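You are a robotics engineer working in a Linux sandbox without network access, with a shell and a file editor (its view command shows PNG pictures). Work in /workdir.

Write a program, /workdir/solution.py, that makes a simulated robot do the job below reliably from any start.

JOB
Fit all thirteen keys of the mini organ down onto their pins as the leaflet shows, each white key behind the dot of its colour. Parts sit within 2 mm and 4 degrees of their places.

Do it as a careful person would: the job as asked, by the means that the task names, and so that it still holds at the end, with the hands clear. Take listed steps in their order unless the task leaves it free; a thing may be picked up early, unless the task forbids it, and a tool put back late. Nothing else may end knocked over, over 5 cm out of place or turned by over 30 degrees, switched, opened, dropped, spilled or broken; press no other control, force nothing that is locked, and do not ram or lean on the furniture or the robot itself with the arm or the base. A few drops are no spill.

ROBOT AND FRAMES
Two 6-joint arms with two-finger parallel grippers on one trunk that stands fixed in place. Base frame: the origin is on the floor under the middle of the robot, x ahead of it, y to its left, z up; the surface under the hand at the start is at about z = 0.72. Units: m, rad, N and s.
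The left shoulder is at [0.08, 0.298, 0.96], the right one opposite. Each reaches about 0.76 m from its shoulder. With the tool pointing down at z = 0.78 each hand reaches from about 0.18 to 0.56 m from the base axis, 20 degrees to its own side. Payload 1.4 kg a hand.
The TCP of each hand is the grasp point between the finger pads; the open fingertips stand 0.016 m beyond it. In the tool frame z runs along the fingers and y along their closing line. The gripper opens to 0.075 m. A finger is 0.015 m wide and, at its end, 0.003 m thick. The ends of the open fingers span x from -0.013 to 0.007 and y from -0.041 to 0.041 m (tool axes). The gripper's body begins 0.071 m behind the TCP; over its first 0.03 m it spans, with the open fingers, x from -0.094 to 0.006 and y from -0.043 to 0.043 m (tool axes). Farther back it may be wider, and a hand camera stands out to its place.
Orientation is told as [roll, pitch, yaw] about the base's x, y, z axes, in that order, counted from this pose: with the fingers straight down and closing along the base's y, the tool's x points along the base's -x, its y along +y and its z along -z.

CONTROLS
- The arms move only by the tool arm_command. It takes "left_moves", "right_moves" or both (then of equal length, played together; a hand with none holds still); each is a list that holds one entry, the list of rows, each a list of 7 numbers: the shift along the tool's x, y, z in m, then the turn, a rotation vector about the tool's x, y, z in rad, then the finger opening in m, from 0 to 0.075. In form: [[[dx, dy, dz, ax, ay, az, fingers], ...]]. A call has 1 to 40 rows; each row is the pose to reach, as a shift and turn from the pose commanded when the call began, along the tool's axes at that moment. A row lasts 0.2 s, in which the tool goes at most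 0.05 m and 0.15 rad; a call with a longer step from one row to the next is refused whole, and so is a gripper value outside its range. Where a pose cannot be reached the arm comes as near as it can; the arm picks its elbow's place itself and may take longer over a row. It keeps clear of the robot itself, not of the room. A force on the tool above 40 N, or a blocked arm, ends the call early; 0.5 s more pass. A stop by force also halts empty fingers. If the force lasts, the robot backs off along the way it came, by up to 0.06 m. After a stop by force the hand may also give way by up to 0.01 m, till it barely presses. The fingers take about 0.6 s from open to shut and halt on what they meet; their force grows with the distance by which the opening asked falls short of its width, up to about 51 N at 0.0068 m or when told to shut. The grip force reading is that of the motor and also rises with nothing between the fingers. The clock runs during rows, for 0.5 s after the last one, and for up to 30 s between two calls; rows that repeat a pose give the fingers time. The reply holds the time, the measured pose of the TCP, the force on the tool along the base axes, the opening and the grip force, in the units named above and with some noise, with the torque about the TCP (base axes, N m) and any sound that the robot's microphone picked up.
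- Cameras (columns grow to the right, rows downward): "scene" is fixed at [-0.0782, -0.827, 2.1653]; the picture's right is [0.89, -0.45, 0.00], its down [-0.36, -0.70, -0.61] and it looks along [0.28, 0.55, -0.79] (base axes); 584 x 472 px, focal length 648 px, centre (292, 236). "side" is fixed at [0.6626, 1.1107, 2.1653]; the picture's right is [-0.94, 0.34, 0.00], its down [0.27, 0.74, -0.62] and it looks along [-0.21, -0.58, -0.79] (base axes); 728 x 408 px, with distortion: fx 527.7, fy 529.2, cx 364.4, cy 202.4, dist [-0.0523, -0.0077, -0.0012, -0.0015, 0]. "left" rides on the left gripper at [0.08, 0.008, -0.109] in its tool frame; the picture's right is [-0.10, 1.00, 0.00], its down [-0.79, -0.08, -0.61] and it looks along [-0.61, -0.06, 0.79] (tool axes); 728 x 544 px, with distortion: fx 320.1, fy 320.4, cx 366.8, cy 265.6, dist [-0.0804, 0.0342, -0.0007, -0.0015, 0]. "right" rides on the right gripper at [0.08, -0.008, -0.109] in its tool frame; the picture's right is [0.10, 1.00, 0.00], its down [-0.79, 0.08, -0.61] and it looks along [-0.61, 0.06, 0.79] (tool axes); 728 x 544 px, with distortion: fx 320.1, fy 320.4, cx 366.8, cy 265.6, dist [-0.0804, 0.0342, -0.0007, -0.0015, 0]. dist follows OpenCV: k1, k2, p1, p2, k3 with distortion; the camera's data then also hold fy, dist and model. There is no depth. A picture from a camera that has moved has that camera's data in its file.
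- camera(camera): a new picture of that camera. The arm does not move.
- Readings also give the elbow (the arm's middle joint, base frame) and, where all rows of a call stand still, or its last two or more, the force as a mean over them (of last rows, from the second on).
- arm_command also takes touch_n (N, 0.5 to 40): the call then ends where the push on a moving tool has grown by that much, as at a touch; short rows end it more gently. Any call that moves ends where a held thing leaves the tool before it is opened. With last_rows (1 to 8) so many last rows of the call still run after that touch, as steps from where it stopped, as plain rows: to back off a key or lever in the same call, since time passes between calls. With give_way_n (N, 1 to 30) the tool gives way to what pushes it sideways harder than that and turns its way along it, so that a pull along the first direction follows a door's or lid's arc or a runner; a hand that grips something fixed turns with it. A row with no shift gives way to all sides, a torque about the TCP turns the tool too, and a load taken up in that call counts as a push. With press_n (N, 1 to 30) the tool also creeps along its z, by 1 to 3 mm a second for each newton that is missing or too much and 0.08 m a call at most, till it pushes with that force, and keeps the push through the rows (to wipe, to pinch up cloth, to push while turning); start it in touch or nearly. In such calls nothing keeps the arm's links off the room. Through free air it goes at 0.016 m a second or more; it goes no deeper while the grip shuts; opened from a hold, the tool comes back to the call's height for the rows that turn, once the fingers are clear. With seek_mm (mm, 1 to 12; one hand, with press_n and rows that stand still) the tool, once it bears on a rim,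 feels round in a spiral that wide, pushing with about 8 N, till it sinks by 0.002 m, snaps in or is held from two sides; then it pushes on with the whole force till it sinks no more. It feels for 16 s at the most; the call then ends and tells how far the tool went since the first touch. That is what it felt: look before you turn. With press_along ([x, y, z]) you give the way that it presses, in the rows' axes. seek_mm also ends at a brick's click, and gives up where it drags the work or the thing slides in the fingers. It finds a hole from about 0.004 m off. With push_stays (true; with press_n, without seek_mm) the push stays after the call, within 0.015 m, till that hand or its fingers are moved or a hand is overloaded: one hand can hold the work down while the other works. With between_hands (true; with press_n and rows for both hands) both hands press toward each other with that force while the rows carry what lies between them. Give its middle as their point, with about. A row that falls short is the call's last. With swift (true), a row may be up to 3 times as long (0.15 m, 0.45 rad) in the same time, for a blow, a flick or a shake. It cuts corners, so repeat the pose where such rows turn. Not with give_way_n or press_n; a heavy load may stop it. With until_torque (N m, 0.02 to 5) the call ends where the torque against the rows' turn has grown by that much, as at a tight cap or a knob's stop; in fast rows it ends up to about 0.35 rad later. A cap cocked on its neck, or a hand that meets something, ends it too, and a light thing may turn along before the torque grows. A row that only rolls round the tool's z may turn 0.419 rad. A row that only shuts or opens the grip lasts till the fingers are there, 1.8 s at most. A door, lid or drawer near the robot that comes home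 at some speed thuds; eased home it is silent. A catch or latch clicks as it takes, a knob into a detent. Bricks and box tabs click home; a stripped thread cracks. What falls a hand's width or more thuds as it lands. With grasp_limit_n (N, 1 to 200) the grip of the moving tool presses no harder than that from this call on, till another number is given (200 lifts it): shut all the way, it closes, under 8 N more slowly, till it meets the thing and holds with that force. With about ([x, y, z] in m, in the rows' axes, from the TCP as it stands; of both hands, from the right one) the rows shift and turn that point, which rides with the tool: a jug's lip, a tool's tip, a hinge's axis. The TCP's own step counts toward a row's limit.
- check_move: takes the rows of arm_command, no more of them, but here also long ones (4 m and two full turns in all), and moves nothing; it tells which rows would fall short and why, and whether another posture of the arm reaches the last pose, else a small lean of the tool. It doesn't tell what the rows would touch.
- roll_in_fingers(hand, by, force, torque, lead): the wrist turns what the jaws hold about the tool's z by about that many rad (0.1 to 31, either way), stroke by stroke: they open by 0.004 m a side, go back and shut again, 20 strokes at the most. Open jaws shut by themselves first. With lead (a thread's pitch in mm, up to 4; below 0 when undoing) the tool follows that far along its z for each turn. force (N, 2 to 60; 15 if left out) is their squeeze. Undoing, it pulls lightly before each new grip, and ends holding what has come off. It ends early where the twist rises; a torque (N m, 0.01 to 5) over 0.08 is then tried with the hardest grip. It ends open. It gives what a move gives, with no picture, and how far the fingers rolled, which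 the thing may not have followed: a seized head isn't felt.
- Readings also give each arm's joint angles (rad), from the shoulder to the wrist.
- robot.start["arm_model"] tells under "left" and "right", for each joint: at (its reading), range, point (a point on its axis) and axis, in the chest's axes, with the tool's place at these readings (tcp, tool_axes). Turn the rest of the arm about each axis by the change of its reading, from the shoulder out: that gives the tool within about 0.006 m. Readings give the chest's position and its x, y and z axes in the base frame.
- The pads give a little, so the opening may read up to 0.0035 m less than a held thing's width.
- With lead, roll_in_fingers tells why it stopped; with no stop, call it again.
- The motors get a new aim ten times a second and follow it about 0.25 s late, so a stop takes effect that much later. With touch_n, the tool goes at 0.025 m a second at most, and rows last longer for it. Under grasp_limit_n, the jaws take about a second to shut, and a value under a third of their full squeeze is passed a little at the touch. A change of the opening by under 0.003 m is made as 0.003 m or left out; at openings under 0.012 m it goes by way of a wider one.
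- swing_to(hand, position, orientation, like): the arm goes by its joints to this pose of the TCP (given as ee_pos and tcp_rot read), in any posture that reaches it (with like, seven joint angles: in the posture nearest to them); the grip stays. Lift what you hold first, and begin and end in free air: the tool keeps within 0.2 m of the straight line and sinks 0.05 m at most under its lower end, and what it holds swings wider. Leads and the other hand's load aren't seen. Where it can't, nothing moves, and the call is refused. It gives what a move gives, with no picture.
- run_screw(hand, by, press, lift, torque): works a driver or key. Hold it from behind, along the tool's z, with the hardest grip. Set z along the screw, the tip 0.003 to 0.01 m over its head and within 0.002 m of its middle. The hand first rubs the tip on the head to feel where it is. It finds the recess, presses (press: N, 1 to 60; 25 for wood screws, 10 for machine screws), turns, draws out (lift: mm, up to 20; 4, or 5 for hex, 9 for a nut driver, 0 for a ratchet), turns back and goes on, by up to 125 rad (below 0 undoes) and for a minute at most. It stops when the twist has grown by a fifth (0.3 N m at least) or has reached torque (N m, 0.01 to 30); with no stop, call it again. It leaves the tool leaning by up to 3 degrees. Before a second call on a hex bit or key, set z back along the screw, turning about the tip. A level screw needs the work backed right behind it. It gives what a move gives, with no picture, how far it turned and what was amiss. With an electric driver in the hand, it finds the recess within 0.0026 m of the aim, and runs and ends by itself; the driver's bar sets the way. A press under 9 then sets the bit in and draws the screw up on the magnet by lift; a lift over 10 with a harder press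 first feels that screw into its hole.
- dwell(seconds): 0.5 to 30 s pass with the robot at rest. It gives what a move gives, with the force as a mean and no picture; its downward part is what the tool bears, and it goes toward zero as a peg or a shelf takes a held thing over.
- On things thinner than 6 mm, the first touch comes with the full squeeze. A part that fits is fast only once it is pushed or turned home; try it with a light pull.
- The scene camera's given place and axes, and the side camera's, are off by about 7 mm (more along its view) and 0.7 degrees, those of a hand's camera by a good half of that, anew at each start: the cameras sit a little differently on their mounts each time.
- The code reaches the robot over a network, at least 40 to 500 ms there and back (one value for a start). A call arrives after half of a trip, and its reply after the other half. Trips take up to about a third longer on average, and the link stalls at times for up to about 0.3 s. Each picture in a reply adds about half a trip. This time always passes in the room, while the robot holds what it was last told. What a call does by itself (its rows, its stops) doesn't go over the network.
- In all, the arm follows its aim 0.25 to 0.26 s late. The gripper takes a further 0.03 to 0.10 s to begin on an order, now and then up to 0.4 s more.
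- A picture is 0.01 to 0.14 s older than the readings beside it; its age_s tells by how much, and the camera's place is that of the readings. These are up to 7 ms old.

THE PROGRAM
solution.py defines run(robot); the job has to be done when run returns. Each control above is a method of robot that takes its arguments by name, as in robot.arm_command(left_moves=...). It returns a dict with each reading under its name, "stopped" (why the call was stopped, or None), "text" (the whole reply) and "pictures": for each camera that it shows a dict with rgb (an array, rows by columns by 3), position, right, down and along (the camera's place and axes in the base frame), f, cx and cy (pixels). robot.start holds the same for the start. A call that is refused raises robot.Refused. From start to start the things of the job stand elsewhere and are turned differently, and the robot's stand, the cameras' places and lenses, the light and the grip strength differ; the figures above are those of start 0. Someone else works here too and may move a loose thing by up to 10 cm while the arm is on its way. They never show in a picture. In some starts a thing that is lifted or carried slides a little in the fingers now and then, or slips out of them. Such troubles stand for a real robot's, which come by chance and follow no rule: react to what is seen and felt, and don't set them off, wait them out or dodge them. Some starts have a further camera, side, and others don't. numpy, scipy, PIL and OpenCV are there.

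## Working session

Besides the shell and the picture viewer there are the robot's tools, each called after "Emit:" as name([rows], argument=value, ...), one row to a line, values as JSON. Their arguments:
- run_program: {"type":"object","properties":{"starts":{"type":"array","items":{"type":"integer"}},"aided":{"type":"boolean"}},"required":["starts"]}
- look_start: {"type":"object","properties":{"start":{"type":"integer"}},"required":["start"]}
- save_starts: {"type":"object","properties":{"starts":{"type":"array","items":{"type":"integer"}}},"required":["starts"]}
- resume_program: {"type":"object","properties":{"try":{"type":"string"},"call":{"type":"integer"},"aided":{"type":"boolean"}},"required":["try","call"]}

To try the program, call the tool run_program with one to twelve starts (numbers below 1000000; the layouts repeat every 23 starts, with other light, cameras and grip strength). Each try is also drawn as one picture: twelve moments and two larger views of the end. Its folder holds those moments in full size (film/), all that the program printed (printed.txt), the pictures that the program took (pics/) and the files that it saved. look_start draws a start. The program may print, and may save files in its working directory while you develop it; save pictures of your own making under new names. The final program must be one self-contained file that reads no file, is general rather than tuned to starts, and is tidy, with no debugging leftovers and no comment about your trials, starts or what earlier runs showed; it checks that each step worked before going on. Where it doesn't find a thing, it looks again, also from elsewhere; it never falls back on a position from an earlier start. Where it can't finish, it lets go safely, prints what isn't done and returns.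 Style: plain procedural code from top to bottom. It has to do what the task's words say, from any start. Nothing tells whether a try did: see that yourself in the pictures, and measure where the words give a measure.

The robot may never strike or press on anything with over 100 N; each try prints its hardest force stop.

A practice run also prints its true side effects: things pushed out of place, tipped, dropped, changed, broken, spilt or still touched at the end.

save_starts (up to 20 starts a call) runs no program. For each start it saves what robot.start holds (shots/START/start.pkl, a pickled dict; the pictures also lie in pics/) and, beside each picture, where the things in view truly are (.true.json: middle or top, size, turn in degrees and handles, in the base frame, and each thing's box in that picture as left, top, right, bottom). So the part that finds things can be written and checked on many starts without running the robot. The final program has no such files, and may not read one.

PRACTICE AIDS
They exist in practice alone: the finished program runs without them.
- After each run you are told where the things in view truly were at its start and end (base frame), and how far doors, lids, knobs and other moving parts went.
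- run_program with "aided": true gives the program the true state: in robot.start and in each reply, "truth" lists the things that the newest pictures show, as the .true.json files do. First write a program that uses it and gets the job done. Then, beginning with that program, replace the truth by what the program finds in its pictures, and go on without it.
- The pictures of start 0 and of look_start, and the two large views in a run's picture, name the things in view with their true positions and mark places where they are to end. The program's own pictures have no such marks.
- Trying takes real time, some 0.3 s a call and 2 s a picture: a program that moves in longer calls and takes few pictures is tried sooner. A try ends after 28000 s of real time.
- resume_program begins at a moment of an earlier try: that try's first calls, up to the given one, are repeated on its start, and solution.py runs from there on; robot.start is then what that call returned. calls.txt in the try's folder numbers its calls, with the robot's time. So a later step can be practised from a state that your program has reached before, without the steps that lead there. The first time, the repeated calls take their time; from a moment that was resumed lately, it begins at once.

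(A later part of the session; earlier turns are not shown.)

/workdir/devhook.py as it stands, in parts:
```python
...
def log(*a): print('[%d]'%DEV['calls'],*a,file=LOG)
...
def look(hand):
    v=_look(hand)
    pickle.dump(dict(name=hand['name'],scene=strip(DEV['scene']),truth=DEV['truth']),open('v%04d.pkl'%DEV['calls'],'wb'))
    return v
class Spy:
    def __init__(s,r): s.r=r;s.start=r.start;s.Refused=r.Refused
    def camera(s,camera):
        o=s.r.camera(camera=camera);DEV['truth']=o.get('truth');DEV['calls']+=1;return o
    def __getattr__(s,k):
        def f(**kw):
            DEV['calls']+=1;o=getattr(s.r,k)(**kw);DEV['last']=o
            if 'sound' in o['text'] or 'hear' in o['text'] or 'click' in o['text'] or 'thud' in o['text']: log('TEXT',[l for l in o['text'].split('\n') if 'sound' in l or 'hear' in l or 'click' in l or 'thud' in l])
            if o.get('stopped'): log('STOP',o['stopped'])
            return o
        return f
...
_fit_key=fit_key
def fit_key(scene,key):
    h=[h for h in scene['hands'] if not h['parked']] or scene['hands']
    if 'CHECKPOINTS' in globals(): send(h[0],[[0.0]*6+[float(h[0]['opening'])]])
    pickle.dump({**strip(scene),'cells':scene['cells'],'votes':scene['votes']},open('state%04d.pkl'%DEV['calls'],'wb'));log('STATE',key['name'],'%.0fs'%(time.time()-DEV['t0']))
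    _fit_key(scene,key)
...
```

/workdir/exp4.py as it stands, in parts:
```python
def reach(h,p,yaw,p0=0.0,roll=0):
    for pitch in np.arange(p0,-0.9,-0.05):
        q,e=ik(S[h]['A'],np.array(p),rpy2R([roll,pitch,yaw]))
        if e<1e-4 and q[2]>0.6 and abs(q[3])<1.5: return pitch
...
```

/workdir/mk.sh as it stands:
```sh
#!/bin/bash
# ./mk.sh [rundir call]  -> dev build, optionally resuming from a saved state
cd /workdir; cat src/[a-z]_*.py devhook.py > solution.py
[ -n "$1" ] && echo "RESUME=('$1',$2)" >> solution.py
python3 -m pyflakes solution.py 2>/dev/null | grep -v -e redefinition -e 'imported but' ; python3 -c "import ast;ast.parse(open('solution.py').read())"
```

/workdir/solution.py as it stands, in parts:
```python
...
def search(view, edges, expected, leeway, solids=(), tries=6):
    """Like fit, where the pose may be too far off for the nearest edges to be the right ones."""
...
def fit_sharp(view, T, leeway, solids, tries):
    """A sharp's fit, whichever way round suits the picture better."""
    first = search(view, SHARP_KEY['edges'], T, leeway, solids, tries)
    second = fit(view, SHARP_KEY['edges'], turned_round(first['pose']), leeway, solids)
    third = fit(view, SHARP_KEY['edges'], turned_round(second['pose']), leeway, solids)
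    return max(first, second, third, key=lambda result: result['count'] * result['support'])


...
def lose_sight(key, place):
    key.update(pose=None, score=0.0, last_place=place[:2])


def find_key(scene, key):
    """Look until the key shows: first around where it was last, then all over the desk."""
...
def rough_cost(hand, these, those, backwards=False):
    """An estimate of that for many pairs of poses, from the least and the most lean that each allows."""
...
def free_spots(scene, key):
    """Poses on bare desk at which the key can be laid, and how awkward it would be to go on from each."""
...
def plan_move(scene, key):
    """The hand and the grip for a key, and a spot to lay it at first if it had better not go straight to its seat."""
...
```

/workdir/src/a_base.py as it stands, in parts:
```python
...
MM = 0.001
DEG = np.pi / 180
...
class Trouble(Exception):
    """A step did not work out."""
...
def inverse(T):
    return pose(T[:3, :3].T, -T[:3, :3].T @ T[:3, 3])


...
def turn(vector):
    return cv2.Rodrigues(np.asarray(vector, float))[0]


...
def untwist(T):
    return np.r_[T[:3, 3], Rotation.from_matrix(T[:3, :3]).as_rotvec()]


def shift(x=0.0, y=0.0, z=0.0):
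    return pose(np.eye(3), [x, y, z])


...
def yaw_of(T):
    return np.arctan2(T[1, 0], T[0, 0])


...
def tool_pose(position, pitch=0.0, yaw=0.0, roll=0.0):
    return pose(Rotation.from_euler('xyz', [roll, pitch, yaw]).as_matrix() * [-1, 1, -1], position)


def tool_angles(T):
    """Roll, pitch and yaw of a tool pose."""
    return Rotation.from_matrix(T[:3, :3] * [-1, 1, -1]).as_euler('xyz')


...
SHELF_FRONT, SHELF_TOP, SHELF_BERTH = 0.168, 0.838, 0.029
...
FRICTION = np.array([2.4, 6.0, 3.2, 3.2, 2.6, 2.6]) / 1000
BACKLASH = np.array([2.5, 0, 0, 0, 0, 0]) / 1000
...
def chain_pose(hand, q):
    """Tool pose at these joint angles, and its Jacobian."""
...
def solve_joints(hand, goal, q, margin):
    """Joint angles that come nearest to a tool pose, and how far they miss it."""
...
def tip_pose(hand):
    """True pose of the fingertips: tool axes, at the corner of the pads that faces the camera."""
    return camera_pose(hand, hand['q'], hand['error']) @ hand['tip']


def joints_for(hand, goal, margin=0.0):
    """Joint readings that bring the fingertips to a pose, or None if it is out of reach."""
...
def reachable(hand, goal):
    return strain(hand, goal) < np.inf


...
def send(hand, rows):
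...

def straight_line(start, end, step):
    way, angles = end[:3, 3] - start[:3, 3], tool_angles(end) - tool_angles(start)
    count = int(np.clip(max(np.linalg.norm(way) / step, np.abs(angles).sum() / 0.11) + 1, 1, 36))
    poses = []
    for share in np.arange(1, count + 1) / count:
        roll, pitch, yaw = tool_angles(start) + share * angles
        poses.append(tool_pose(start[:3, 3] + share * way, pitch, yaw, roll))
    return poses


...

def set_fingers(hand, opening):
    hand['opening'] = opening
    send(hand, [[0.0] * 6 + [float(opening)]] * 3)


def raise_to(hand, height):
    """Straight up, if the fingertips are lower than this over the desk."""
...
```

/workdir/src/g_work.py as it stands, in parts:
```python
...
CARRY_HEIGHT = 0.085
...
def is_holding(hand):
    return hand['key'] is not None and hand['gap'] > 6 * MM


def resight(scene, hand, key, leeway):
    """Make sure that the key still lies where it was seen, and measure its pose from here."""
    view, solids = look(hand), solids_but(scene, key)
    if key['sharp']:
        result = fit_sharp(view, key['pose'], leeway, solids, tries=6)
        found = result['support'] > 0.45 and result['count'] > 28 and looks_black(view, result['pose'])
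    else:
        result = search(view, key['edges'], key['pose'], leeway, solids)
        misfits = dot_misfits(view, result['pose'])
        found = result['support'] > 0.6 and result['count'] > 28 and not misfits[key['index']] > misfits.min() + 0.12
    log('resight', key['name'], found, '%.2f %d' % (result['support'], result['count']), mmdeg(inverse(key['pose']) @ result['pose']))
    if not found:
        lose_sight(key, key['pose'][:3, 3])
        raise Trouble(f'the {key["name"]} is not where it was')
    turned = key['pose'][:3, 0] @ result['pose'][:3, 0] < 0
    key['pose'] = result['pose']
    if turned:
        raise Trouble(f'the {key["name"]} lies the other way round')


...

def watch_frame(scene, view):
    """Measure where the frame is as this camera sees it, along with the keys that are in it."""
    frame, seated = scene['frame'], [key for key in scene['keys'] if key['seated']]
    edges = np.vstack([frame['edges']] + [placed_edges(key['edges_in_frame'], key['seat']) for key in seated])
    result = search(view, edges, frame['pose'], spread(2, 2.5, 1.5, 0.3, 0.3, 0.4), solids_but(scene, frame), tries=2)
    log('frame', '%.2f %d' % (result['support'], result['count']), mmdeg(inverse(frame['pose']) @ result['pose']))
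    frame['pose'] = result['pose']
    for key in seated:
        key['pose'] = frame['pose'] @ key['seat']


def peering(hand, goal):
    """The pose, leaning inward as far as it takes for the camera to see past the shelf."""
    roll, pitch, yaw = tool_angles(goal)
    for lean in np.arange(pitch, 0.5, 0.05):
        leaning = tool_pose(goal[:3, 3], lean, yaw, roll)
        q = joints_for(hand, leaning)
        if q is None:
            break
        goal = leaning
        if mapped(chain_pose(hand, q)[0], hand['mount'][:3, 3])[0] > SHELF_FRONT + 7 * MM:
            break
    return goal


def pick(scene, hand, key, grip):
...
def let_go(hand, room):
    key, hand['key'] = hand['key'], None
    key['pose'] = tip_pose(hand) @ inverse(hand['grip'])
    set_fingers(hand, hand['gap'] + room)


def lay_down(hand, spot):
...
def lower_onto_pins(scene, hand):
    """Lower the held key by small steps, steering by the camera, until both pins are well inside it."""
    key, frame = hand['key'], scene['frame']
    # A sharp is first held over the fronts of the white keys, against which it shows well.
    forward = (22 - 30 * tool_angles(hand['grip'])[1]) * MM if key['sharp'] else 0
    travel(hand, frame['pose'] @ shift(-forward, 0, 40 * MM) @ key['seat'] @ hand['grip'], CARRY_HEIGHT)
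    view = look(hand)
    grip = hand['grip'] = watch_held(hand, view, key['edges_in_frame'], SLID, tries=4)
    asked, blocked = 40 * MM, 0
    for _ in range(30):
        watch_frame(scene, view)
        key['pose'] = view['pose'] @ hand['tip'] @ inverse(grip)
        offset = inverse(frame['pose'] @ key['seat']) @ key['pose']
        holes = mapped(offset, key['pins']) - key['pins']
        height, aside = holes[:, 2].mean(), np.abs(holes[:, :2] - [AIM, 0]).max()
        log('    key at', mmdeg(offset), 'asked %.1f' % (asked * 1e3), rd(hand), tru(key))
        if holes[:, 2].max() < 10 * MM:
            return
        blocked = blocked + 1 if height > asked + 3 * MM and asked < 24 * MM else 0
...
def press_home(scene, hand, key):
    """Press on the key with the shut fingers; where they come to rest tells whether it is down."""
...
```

View /workdir/v/a.png

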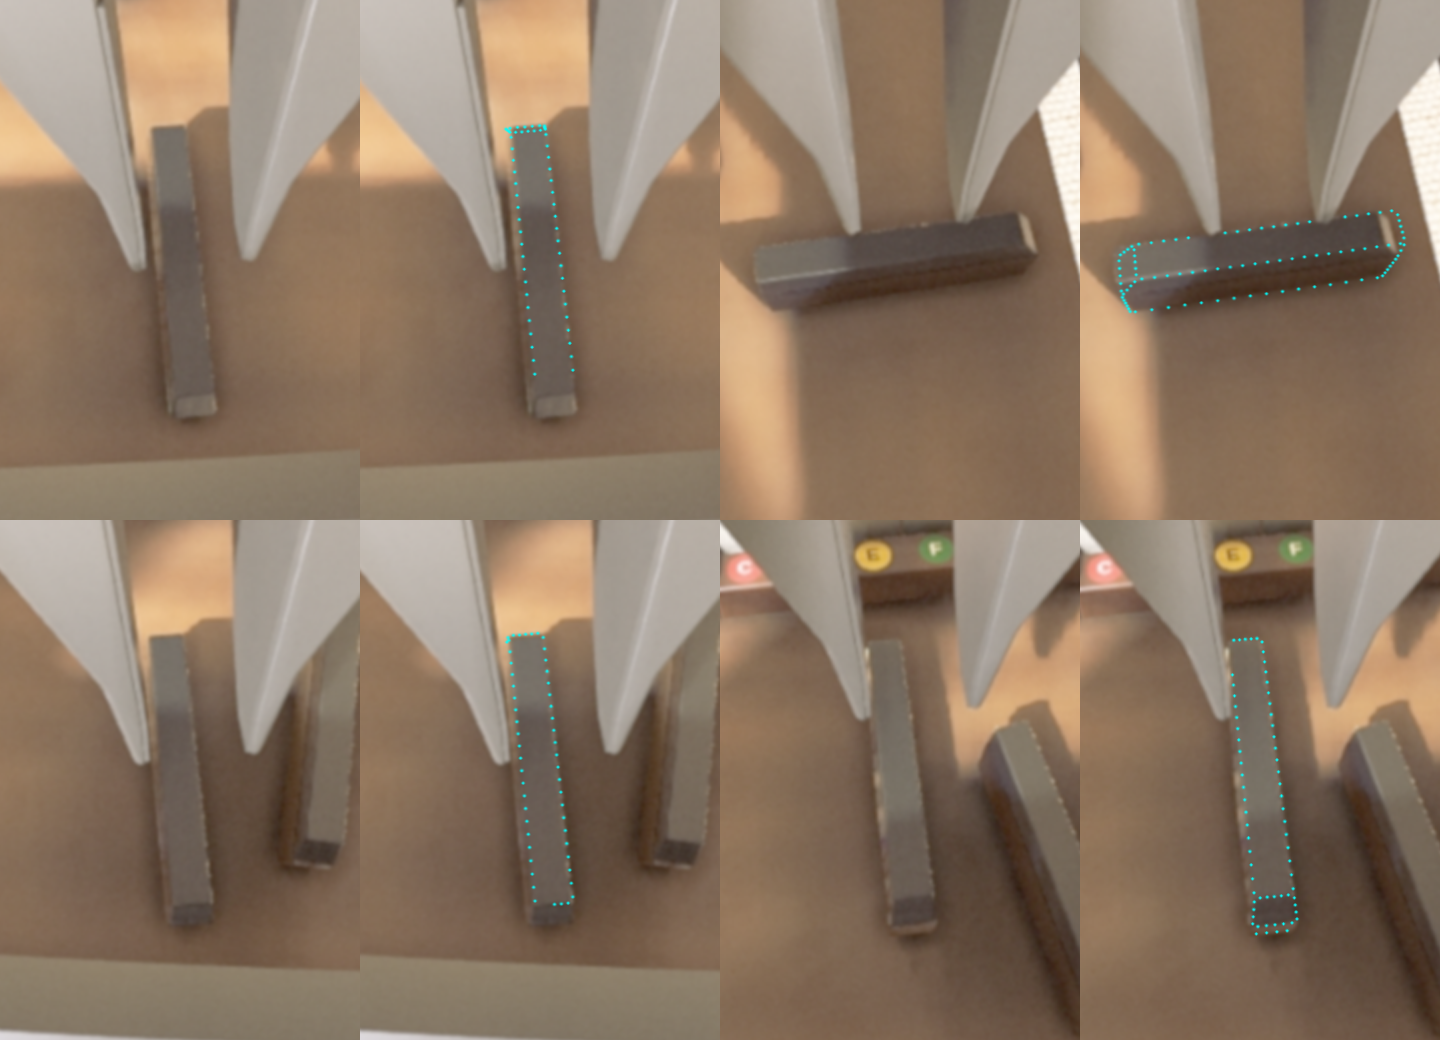

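```bash
cd /workdir && python3 - <<'EOF'
p='/workdir/src/a_base.py';s=open(p).read()
a=s.index('def straight_line');b=s.index('def set_fingers')
s=s[:a]+'''def unwound_angles(hand, T):
    """Tool angles, with the yaw counted the way round that the wrist can turn."""
    roll, pitch, yaw = tool_angles(T)
    x, y, _ = T[:3, 3] - hand['pivots'][0]
    return np.array([roll, pitch, yaw + 2 * np.pi * np.round((np.arctan2(y, x) - yaw) / (2 * np.pi))])


def straight_line(hand, start, end, step):
    first = unwound_angles(hand, start)
    way, angles = end[:3, 3] - start[:3, 3], unwound_angles(hand, end) - first
    count = int(max(np.linalg.norm(way) / step, np.abs(angles).sum() / 0.11) + 1)
    poses = []
    for share in np.arange(1, count + 1) / count:
        roll, pitch, yaw = first + share * angles
        poses.append(tool_pose(start[:3, 3] + share * way, pitch, yaw, roll))
    return poses


def send_aims(hand, aims):
    """Send aims for the joints as rows, with more rows between them wherever a step would be too long."""
    steps = [hand['aim']]
    for aim in aims:
        stride = untwist(inverse(chain_pose(hand, steps[-1])[0]) @ chain_pose(hand, aim)[0])
        count = int(max(np.linalg.norm(stride[:3]) / 0.043, np.linalg.norm(stride[3:]) / 0.13) + 1)
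        steps += list(np.linspace(steps[-1], aim, count + 1)[1:])
    poses = [chain_pose(hand, aim)[0] for aim in steps]
    for first in range(0, len(poses) - 1, 40):
        send(hand, [[*map(float, untwist(inverse(poses[first]) @ T)), float(hand['opening'])]
                    for T in poses[first + 1:first + 41]])


def move(hand, *goals, step=0.035, opening=None, touching=False):
    """Take the fingertips through poses along straight lines, by so much a row.

    Each joint is aimed ahead by its friction and backlash. Unless the hand may be touching something,
    where it ends up corrects what its aim is taken to be."""
    path = [chain_pose(hand, hand['q'])[0]]
    for goal in goals:
        q = joints_for(hand, goal)
        if q is None:
            raise Trouble(f'the {hand["name"]} arm cannot reach {np.round(goal[:3, 3], 3)}')
        path += straight_line(hand, path[-1], chain_pose(hand, q)[0], step)
    if opening is not None:
        hand['opening'] = opening
    q, slack, expected, aims = hand['q'], hand['slack'], hand['motors'], []
    for T in path[1:]:
        q, before = solve_joints(hand, T, q, 0.02)[0], q
        slack = np.clip(slack + 2000 * (q - before), -1, 1)
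        aims.append(q + slack * (FRICTION + BACKLASH))
        expected = np.clip(expected, aims[-1] - FRICTION, aims[-1] + FRICTION)
    send_aims(hand, aims)
    surprise = hand['motors'] - expected
    log('      move', (tip_pose(hand)[:3, 3] - goals[-1][:3, 3]) * 1e3, 'inno', surprise * 1e3, 'slack', slack, 'T' if touching else '')
    trust = 0 if touching else 0.4 if np.abs(surprise).max() < 0.03 else 1
    hand['aim'], hand['slack'] = aims[-1] + trust * surprise, slack


'''+s[b:]
open(p,'w').write(s)

p='/workdir/src/g_work.py';s=open(p).read()
s=s.replace("result = fit_sharp(view, key['pose'], leeway, solids, tries=6)","result = search(view, key['edges'], key['pose'], leeway, solids)")
s=s.replace("""    turned = key['pose'][:3, 0] @ result['pose'][:3, 0] < 0
    key['pose'] = result['pose']
    if turned:
        raise Trouble(f'the {key["name"]} lies the other way round')
""","""    key['pose'] = result['pose']
""")
s=s.replace("> SHELF_FRONT + 7 * MM:","> SHELF_FRONT + 14 * MM:")
a=s.index('def fit_key')
s=s[:a]+'''def put_aside(scene, hand):
    """Lay the held key on the nearest bare spot that this grip can reach."""
    key = hand['key']
    spots, costs = free_spots(scene, key)
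    costs += rough_cost(hand, spots, spots, hand['grip'][0, 0] > 0)
    for spot in spots[np.argsort(costs)[:3000:5]]:
        if all(reachable(hand, shift(z=height) @ spot @ hand['grip']) for height in (0, 0.04)):
            return lay_down(hand, spot)
    raise Trouble(f'there is no room to lay down the {key["name"]}')


def recover(scene, hand):
    """After a failed step, get the hand up and empty."""
    look(hand)
    if hand['key'] is not None and not is_holding(hand):
        lose_sight(hand['key'], tip_pose(hand)[:3, 3])
        hand['key'] = None
    raise_to(hand, CARRY_HEIGHT)
    look(hand)
    if hand['key'] is not None:
        put_aside(scene, hand)


def fit_key(scene, key):
    """Bring one key to its seat, going back as far as it takes whenever a step fails."""
    for _ in range(6):
        if key['pose'] is None:
            find_key(scene, key)
        hand, grip, spot = plan_move(scene, key)
        log('=====', key['name'], hand['name'], 'pitch %.2f x %d' % (tool_angles(grip)[1], grip[0, 3] * 1e3), 'back' * int(grip[0, 0] > 0), '' if spot is None else ('->', spot[:2, 3], int(yaw_of(spot) / DEG)))
        try:
            pick(scene, hand, key, grip)
            if spot is not None:
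                lay_down(hand, spot)
                continue
            lower_onto_pins(scene, hand)
            let_go(hand, 6.5 * MM)
            press_home(scene, hand, key)
            return
        except Trouble as trouble:
            log('TROUBLE', trouble)
            recover(scene, hand)
    raise Trouble(f'the {key["name"]} is not in its place')
'''
s=s.replace("""        watch_frame(scene, view)
        key['pose'] = view""","""        if not is_holding(hand):
            raise Trouble(f'the {key["name"]} slipped out')
        watch_frame(scene, view)
        key['pose'] = view""")
s=s.replace("for _ in range(30):\n        if not is_holding","for _ in range(20):\n        if not is_holding")
open(p,'w').write(s)

p='/workdir/devhook.py';s=open(p).read()
s=s.replace("DEV['calls']+=1;return o","DEV['calls']+=1;monitor();return o")
s=s.replace("            if o.get('stopped')","""            odd=[k for k in o if not k.startswith(('left_','right_','chest')) and k not in('clock','text','stopped','pictures','truth','arm_model')]
            if odd: log('ODD',{k:str(o[k])[:200] for k in odd})
            if o.get('stopped')""")
s=s.replace("class Spy:","""KNOWN={}
def monitor():
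    held=[h['key']['name'] for h in DEV['scene']['hands'] if h['key'] is not None]
    for t in DEV['truth'] or []:
        if 'size' not in t or not ('key' in t['name']): continue
        x=np.r_[t['centre'],t['yaw']/1000,t.get('tilt',0)/1000];L=KNOWN.setdefault(t['name'],[])
        if not any(np.abs(x-y).max()<.0035 for y in L):
            if L and not(t['name'] in held and x[2]>.74 and x[4]<.006) and not(t['name']=='sharp key' and DEV['calls']<75): log('SEEN',t['name'],t['centre'],t['yaw'],'tilt',t.get('tilt'),'prev',(L[-1]*1000).round())
            L.append(x)
class Spy:""")
s=s.replace("""            if 'sound' in o['text'] or 'hear' in o['text'] or 'click' in o['text'] or 'thud' in o['text']: log('TEXT',[l for l in o['text'].split('\\n') if 'sound' in l or 'hear' in l or 'click' in l or 'thud' in l])\n""","")
open(p,'w').write(s)
EOF
./mk.sh; grep -c TEXT solution.py
```

```text
0
```

Emit:
run_program(starts=[6,1,3,10], aided=true)

```text
start 6: the program ran to its end; ended at 1168 s after 732 calls; force stops 0; side effects: none; picture: runs/025_start6/film.png
truly, at the start (base frame, m): red-dot key middle [0.541, 0.256, 0.73], turned -95.0 degrees; orange-dot key middle [0.635, -0.281, 0.73], turned -81.0 degrees; yellow-dot key middle [0.628, 0.103, 0.73], turned -83.0 degrees; green-dot key middle [0.48, -0.326, 0.73], turned -90.0 degrees; blue-dot key middle [0.473, -0.231, 0.73], turned -89.0 degrees; purple-dot key middle [0.648, 0.195, 0.73], turned -88.0 degrees; pink-dot key middle [0.649, -0.342, 0.73], turned -97.0 degrees; black-dot key middle [0.463, 0.107, 0.73], turned -99.0 degrees; sharp key middle [0.416, 0.031, 0.736], turned -89.0 degrees; sharp key middle [0.414, -0.016, 0.736], turned -91.0 degrees; sharp key middle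 [0.435, -0.063, 0.736], turned -82.0 degrees; sharp key middle [0.443, -0.107, 0.736], turned -97.0 degrees; sharp key middle [0.418, -0.149, 0.736], turned -85.0 degrees; album tin middle [0.448, 0.355, 0.728], turned -6.0 degrees; key frame middle [0.622, -0.05, 0.736], turned -90.0 degrees; badge box middle [0.563, 0.355, 0.728], turned 7.0 degrees
truly, at the end (base frame, m): red-dot key middle [0.606, 0.032, 0.746], turned -90.0 degrees; orange-dot key middle [0.606, 0.009, 0.746], turned -90.0 degrees; yellow-dot key middle [0.606, -0.014, 0.746], turned -90.0 degrees; green-dot key middle [0.606, -0.038, 0.746], turned -90.0 degrees; blue-dot key middle [0.605, -0.062, 0.746], turned -90.0 degrees; purple-dot key middle [0.606, -0.085, 0.746], turned -90.0 degrees; pink-dot key middle [0.606, -0.109, 0.746], turned -90.0 degrees; black-dot key middle [0.606, -0.132, 0.746], turned -90.0 degrees; sharp key middle [0.631, 0.023, 0.752], turned -89.0 degrees; sharp key middle [0.631, -0.005, 0.752], turned -90.0 degrees; sharp key middle [0.631, -0.047, 0.752], turned -90.0 degrees; sharp key middle [0.631, -0.073, 0.752], turned -90.0 degrees; sharp key middle [0.631, -0.1, 0.752], turned -90.0 degrees; album tin middle [0.448, 0.355, 0.728], turned -6.0 degrees; brown mailer right front ear middle [0.426, 0.572, 0.721], turned to -0.0 degrees (shut 90.0, open 0.0); brown mailer right inner wall middle [0.523, 0.481, 0.721], turned to 0.0 degrees (shut 90.0, open 0.0)
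truly, parts that move: brown mailer right front ear turns from 90 (shut) to 0 (open) degrees: -0 at the start, -0 to -0 on the way, -0 at the end; brown mailer right inner wall turns from 90 (shut) to 0 (open) degrees: 0 at the start, 0 to 0 on the way, 0 at the end

start 1: the program ran to its end; ended at 964 s after 544 calls; force stops 0; side effects: none; picture: runs/025_start1/film.png
truly, at the start (base frame, m): red-dot key middle [0.305, 0.306, 0.73], turned -87.0 degrees; orange-dot key middle [0.504, -0.108, 0.73], turned -92.0 degrees; yellow-dot key middle [0.483, 0.213, 0.73], turned -102.0 degrees; green-dot key middle [0.287, -0.226, 0.73], turned -101.0 degrees; blue-dot key middle [0.34, -0.137, 0.73], turned -87.0 degrees; purple-dot key middle [0.511, 0.306, 0.73], turned -59.0 degrees; pink-dot key middle [0.482, -0.213, 0.73], turned -107.0 degrees; black-dot key middle [0.316, 0.219, 0.73], turned -107.0 degrees; sharp key middle [0.264, 0.136, 0.736], turned -89.0 degrees; sharp key middle [0.287, 0.105, 0.736], turned -90.0 degrees; sharp key middle [0.278, 0.054, 0.736], turned -83.0 degrees; sharp key middle [0.289, 0.011, 0.736], turned -92.0 degrees; sharp key middle [0.313, -0.068, 0.736], turned 36.0 degrees; key frame middle [0.472, 0.05, 0.736], turned -90.0 degrees; leaflet middle [0.704, -0.013, 0.853], turned -92.0 degrees; album tin middle [0.298, 0.455, 0.728], turned -6.0 degrees
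truly, at the end (base frame, m): red-dot key middle [0.456, 0.132, 0.746], turned -90.0 degrees; orange-dot key middle [0.455, 0.109, 0.746], turned -90.0 degrees; yellow-dot key middle [0.455, 0.085, 0.746], turned -90.0 degrees; green-dot key middle [0.456, 0.062, 0.746], turned -90.0 degrees; blue-dot key middle [0.455, 0.038, 0.746], turned -90.0 degrees; purple-dot key middle [0.455, 0.015, 0.746], turned -90.0 degrees; pink-dot key middle [0.455, -0.009, 0.746], turned -90.0 degrees; black-dot key middle [0.456, -0.032, 0.746], turned -90.0 degrees; sharp key middle [0.481, 0.123, 0.752], turned -90.0 degrees; sharp key middle [0.481, 0.094, 0.752], turned -90.0 degrees; sharp key middle [0.48, 0.053, 0.752], turned -90.0 degrees; sharp key middle [0.481, 0.026, 0.752], turned -90.0 degrees; sharp key middle [0.313, -0.068, 0.736], turned 36.0 degrees; album tin middle [0.298, 0.455, 0.728], turned -6.0 degrees; badge box middle [0.413, 0.455, 0.728], turned 7.0 degrees; brown mailer right inner wall middle [0.373, 0.581, 0.721], turned to 0.0 degrees (shut 90.0, open 0.0)
truly, parts that move: brown mailer right inner wall turns from 90 (shut) to 0 (open) degrees: 0 at the start, 0 to 0 on the way, 0 at the end
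Not done: the sharp key is not in its place

start 3: the program ran to its end; ended at 710 s after 526 calls; force stops 0; side effects: none; picture: runs/025_start3/film.png
truly, at the start (base frame, m): red-dot key middle [0.445, 0.318, 0.73], turned 87.0 degrees; orange-dot key middle [0.554, -0.2, 0.73], turned -118.0 degrees; yellow-dot key middle [0.491, 0.151, 0.73], turned -89.0 degrees; green-dot key middle [0.355, -0.255, 0.73], turned -84.0 degrees; blue-dot key middle [0.385, -0.201, 0.73], turned -93.0 degrees; purple-dot key middle [0.563, 0.303, 0.73], turned 4.0 degrees; pink-dot key middle [0.561, -0.281, 0.73], turned -83.0 degrees; black-dot key middle [0.336, 0.153, 0.73], turned -98.0 degrees; sharp key middle [0.346, 0.097, 0.736], turned -83.0 degrees; sharp key middle [0.337, 0.054, 0.736], turned -77.0 degrees; sharp key middle [0.336, 0.015, 0.736], turned -91.0 degrees; sharp key middle [0.345, -0.041, 0.736], turned -58.0 degrees; sharp key middle [0.337, -0.125, 0.736], turned -55.0 degrees; key frame middle [0.522, 0.0, 0.736], turned -90.0 degrees; album tin middle [0.348, 0.405, 0.728], turned -6.0 degrees; badge box middle [0.463, 0.405, 0.728], turned 7.0 degrees
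truly, at the end (base frame, m): red-dot key middle [0.506, 0.082, 0.746], turned -90.0 degrees; orange-dot key middle [0.506, 0.059, 0.746], turned -90.0 degrees; yellow-dot key middle [0.505, 0.035, 0.746], turned -90.0 degrees; green-dot key middle [0.505, 0.012, 0.746], turned -90.0 degrees; blue-dot key middle [0.505, -0.012, 0.746], turned -90.0 degrees; purple-dot key middle [0.505, -0.035, 0.746], turned -90.0 degrees; pink-dot key middle [0.505, -0.059, 0.746], turned -90.0 degrees; black-dot key middle [0.506, -0.082, 0.746], turned -90.0 degrees; sharp key middle [0.53, 0.073, 0.752], turned -90.0 degrees; sharp key middle [0.531, 0.044, 0.752], turned -90.0 degrees; sharp key middle [0.531, 0.003, 0.752], turned -90.0 degrees; sharp key middle [0.531, -0.024, 0.752], turned -90.0 degrees; sharp key middle [0.531, -0.05, 0.752], turned -90.0 degrees; album tin middle [0.348, 0.405, 0.728], turned -6.0 degrees; badge box middle [0.463, 0.405, 0.728], turned 7.0 degrees; brown mailer right inner wall middle [0.423, 0.531, 0.721], turned to 0.0 degrees (shut 90.0, open 0.0)
truly, parts that move: brown mailer right inner wall turns from 90 (shut) to 0 (open) degrees: 0 at the start, 0 to 0 on the way, 0 at the end

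start 10: the program ran to its end; ended at 772 s after 544 calls; force stops 0; side effects: none; picture: runs/025_start10/film.png
truly, at the start (base frame, m): red-dot key middle [0.387, 0.323, 0.73], turned -60.0 degrees; orange-dot key middle [0.637, -0.148, 0.73], turned -95.0 degrees; yellow-dot key middle [0.623, 0.255, 0.73], turned -72.0 degrees; green-dot key middle [0.41, -0.213, 0.73], turned -79.0 degrees; blue-dot key middle [0.429, -0.13, 0.73], turned -87.0 degrees; purple-dot key middle [0.585, 0.36, 0.73], turned -60.0 degrees; pink-dot key middle [0.594, -0.225, 0.73], turned 74.0 degrees; black-dot key middle [0.403, 0.229, 0.73], turned -83.0 degrees; sharp key middle [0.402, 0.17, 0.736], turned -67.0 degrees; sharp key middle [0.389, 0.094, 0.736], turned -88.0 degrees; sharp key middle [0.388, 0.034, 0.736], turned -86.0 degrees; sharp key middle [0.41, -0.003, 0.736], turned -89.0 degrees; sharp key middle [0.399, -0.064, 0.736], turned -121.0 degrees; album tin middle [0.398, 0.455, 0.728], turned -6.0 degrees; brown mailer right front ear middle [0.376, 0.672, 0.721], turned to -0.0 degrees (shut 90.0, open 0.0); brown mailer right inner wall middle [0.473, 0.581, 0.721], turned to 0.0 degrees (shut 90.0, open 0.0)
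truly, at the end (base frame, m): red-dot key middle [0.556, 0.132, 0.746], turned -90.0 degrees; orange-dot key middle [0.556, 0.109, 0.746], turned -90.0 degrees; yellow-dot key middle [0.555, 0.086, 0.746], turned -90.0 degrees; green-dot key middle [0.556, 0.062, 0.746], turned -90.0 degrees; blue-dot key middle [0.556, 0.038, 0.746], turned -90.0 degrees; purple-dot key middle [0.556, 0.015, 0.746], turned -90.0 degrees; pink-dot key middle [0.555, -0.009, 0.746], turned -90.0 degrees; black-dot key middle [0.556, -0.032, 0.746], turned -90.0 degrees; sharp key middle [0.581, 0.123, 0.752], turned -90.0 degrees; sharp key middle [0.581, 0.094, 0.752], turned -90.0 degrees; sharp key middle [0.581, 0.053, 0.752], turned -90.0 degrees; sharp key middle [0.581, 0.027, 0.752], turned -90.0 degrees; sharp key middle [0.581, 0.001, 0.752], turned -90.0 degrees; album tin middle [0.398, 0.455, 0.728], turned -6.0 degrees; badge box middle [0.513, 0.455, 0.728], turned 7.0 degrees; brown mailer right inner wall middle [0.473, 0.581, 0.721], turned to 0.0 degrees (shut 90.0, open 0.0)
truly, parts that move: brown mailer right front ear turns from 90 (shut) to 0 (open) degrees: -0 at the start, -0 to -0 on the way, -0 at the end; brown mailer right inner wall turns from 90 (shut) to 0 (open) degrees: 0 at the start, 0 to 0 on the way, 0 at the end
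```

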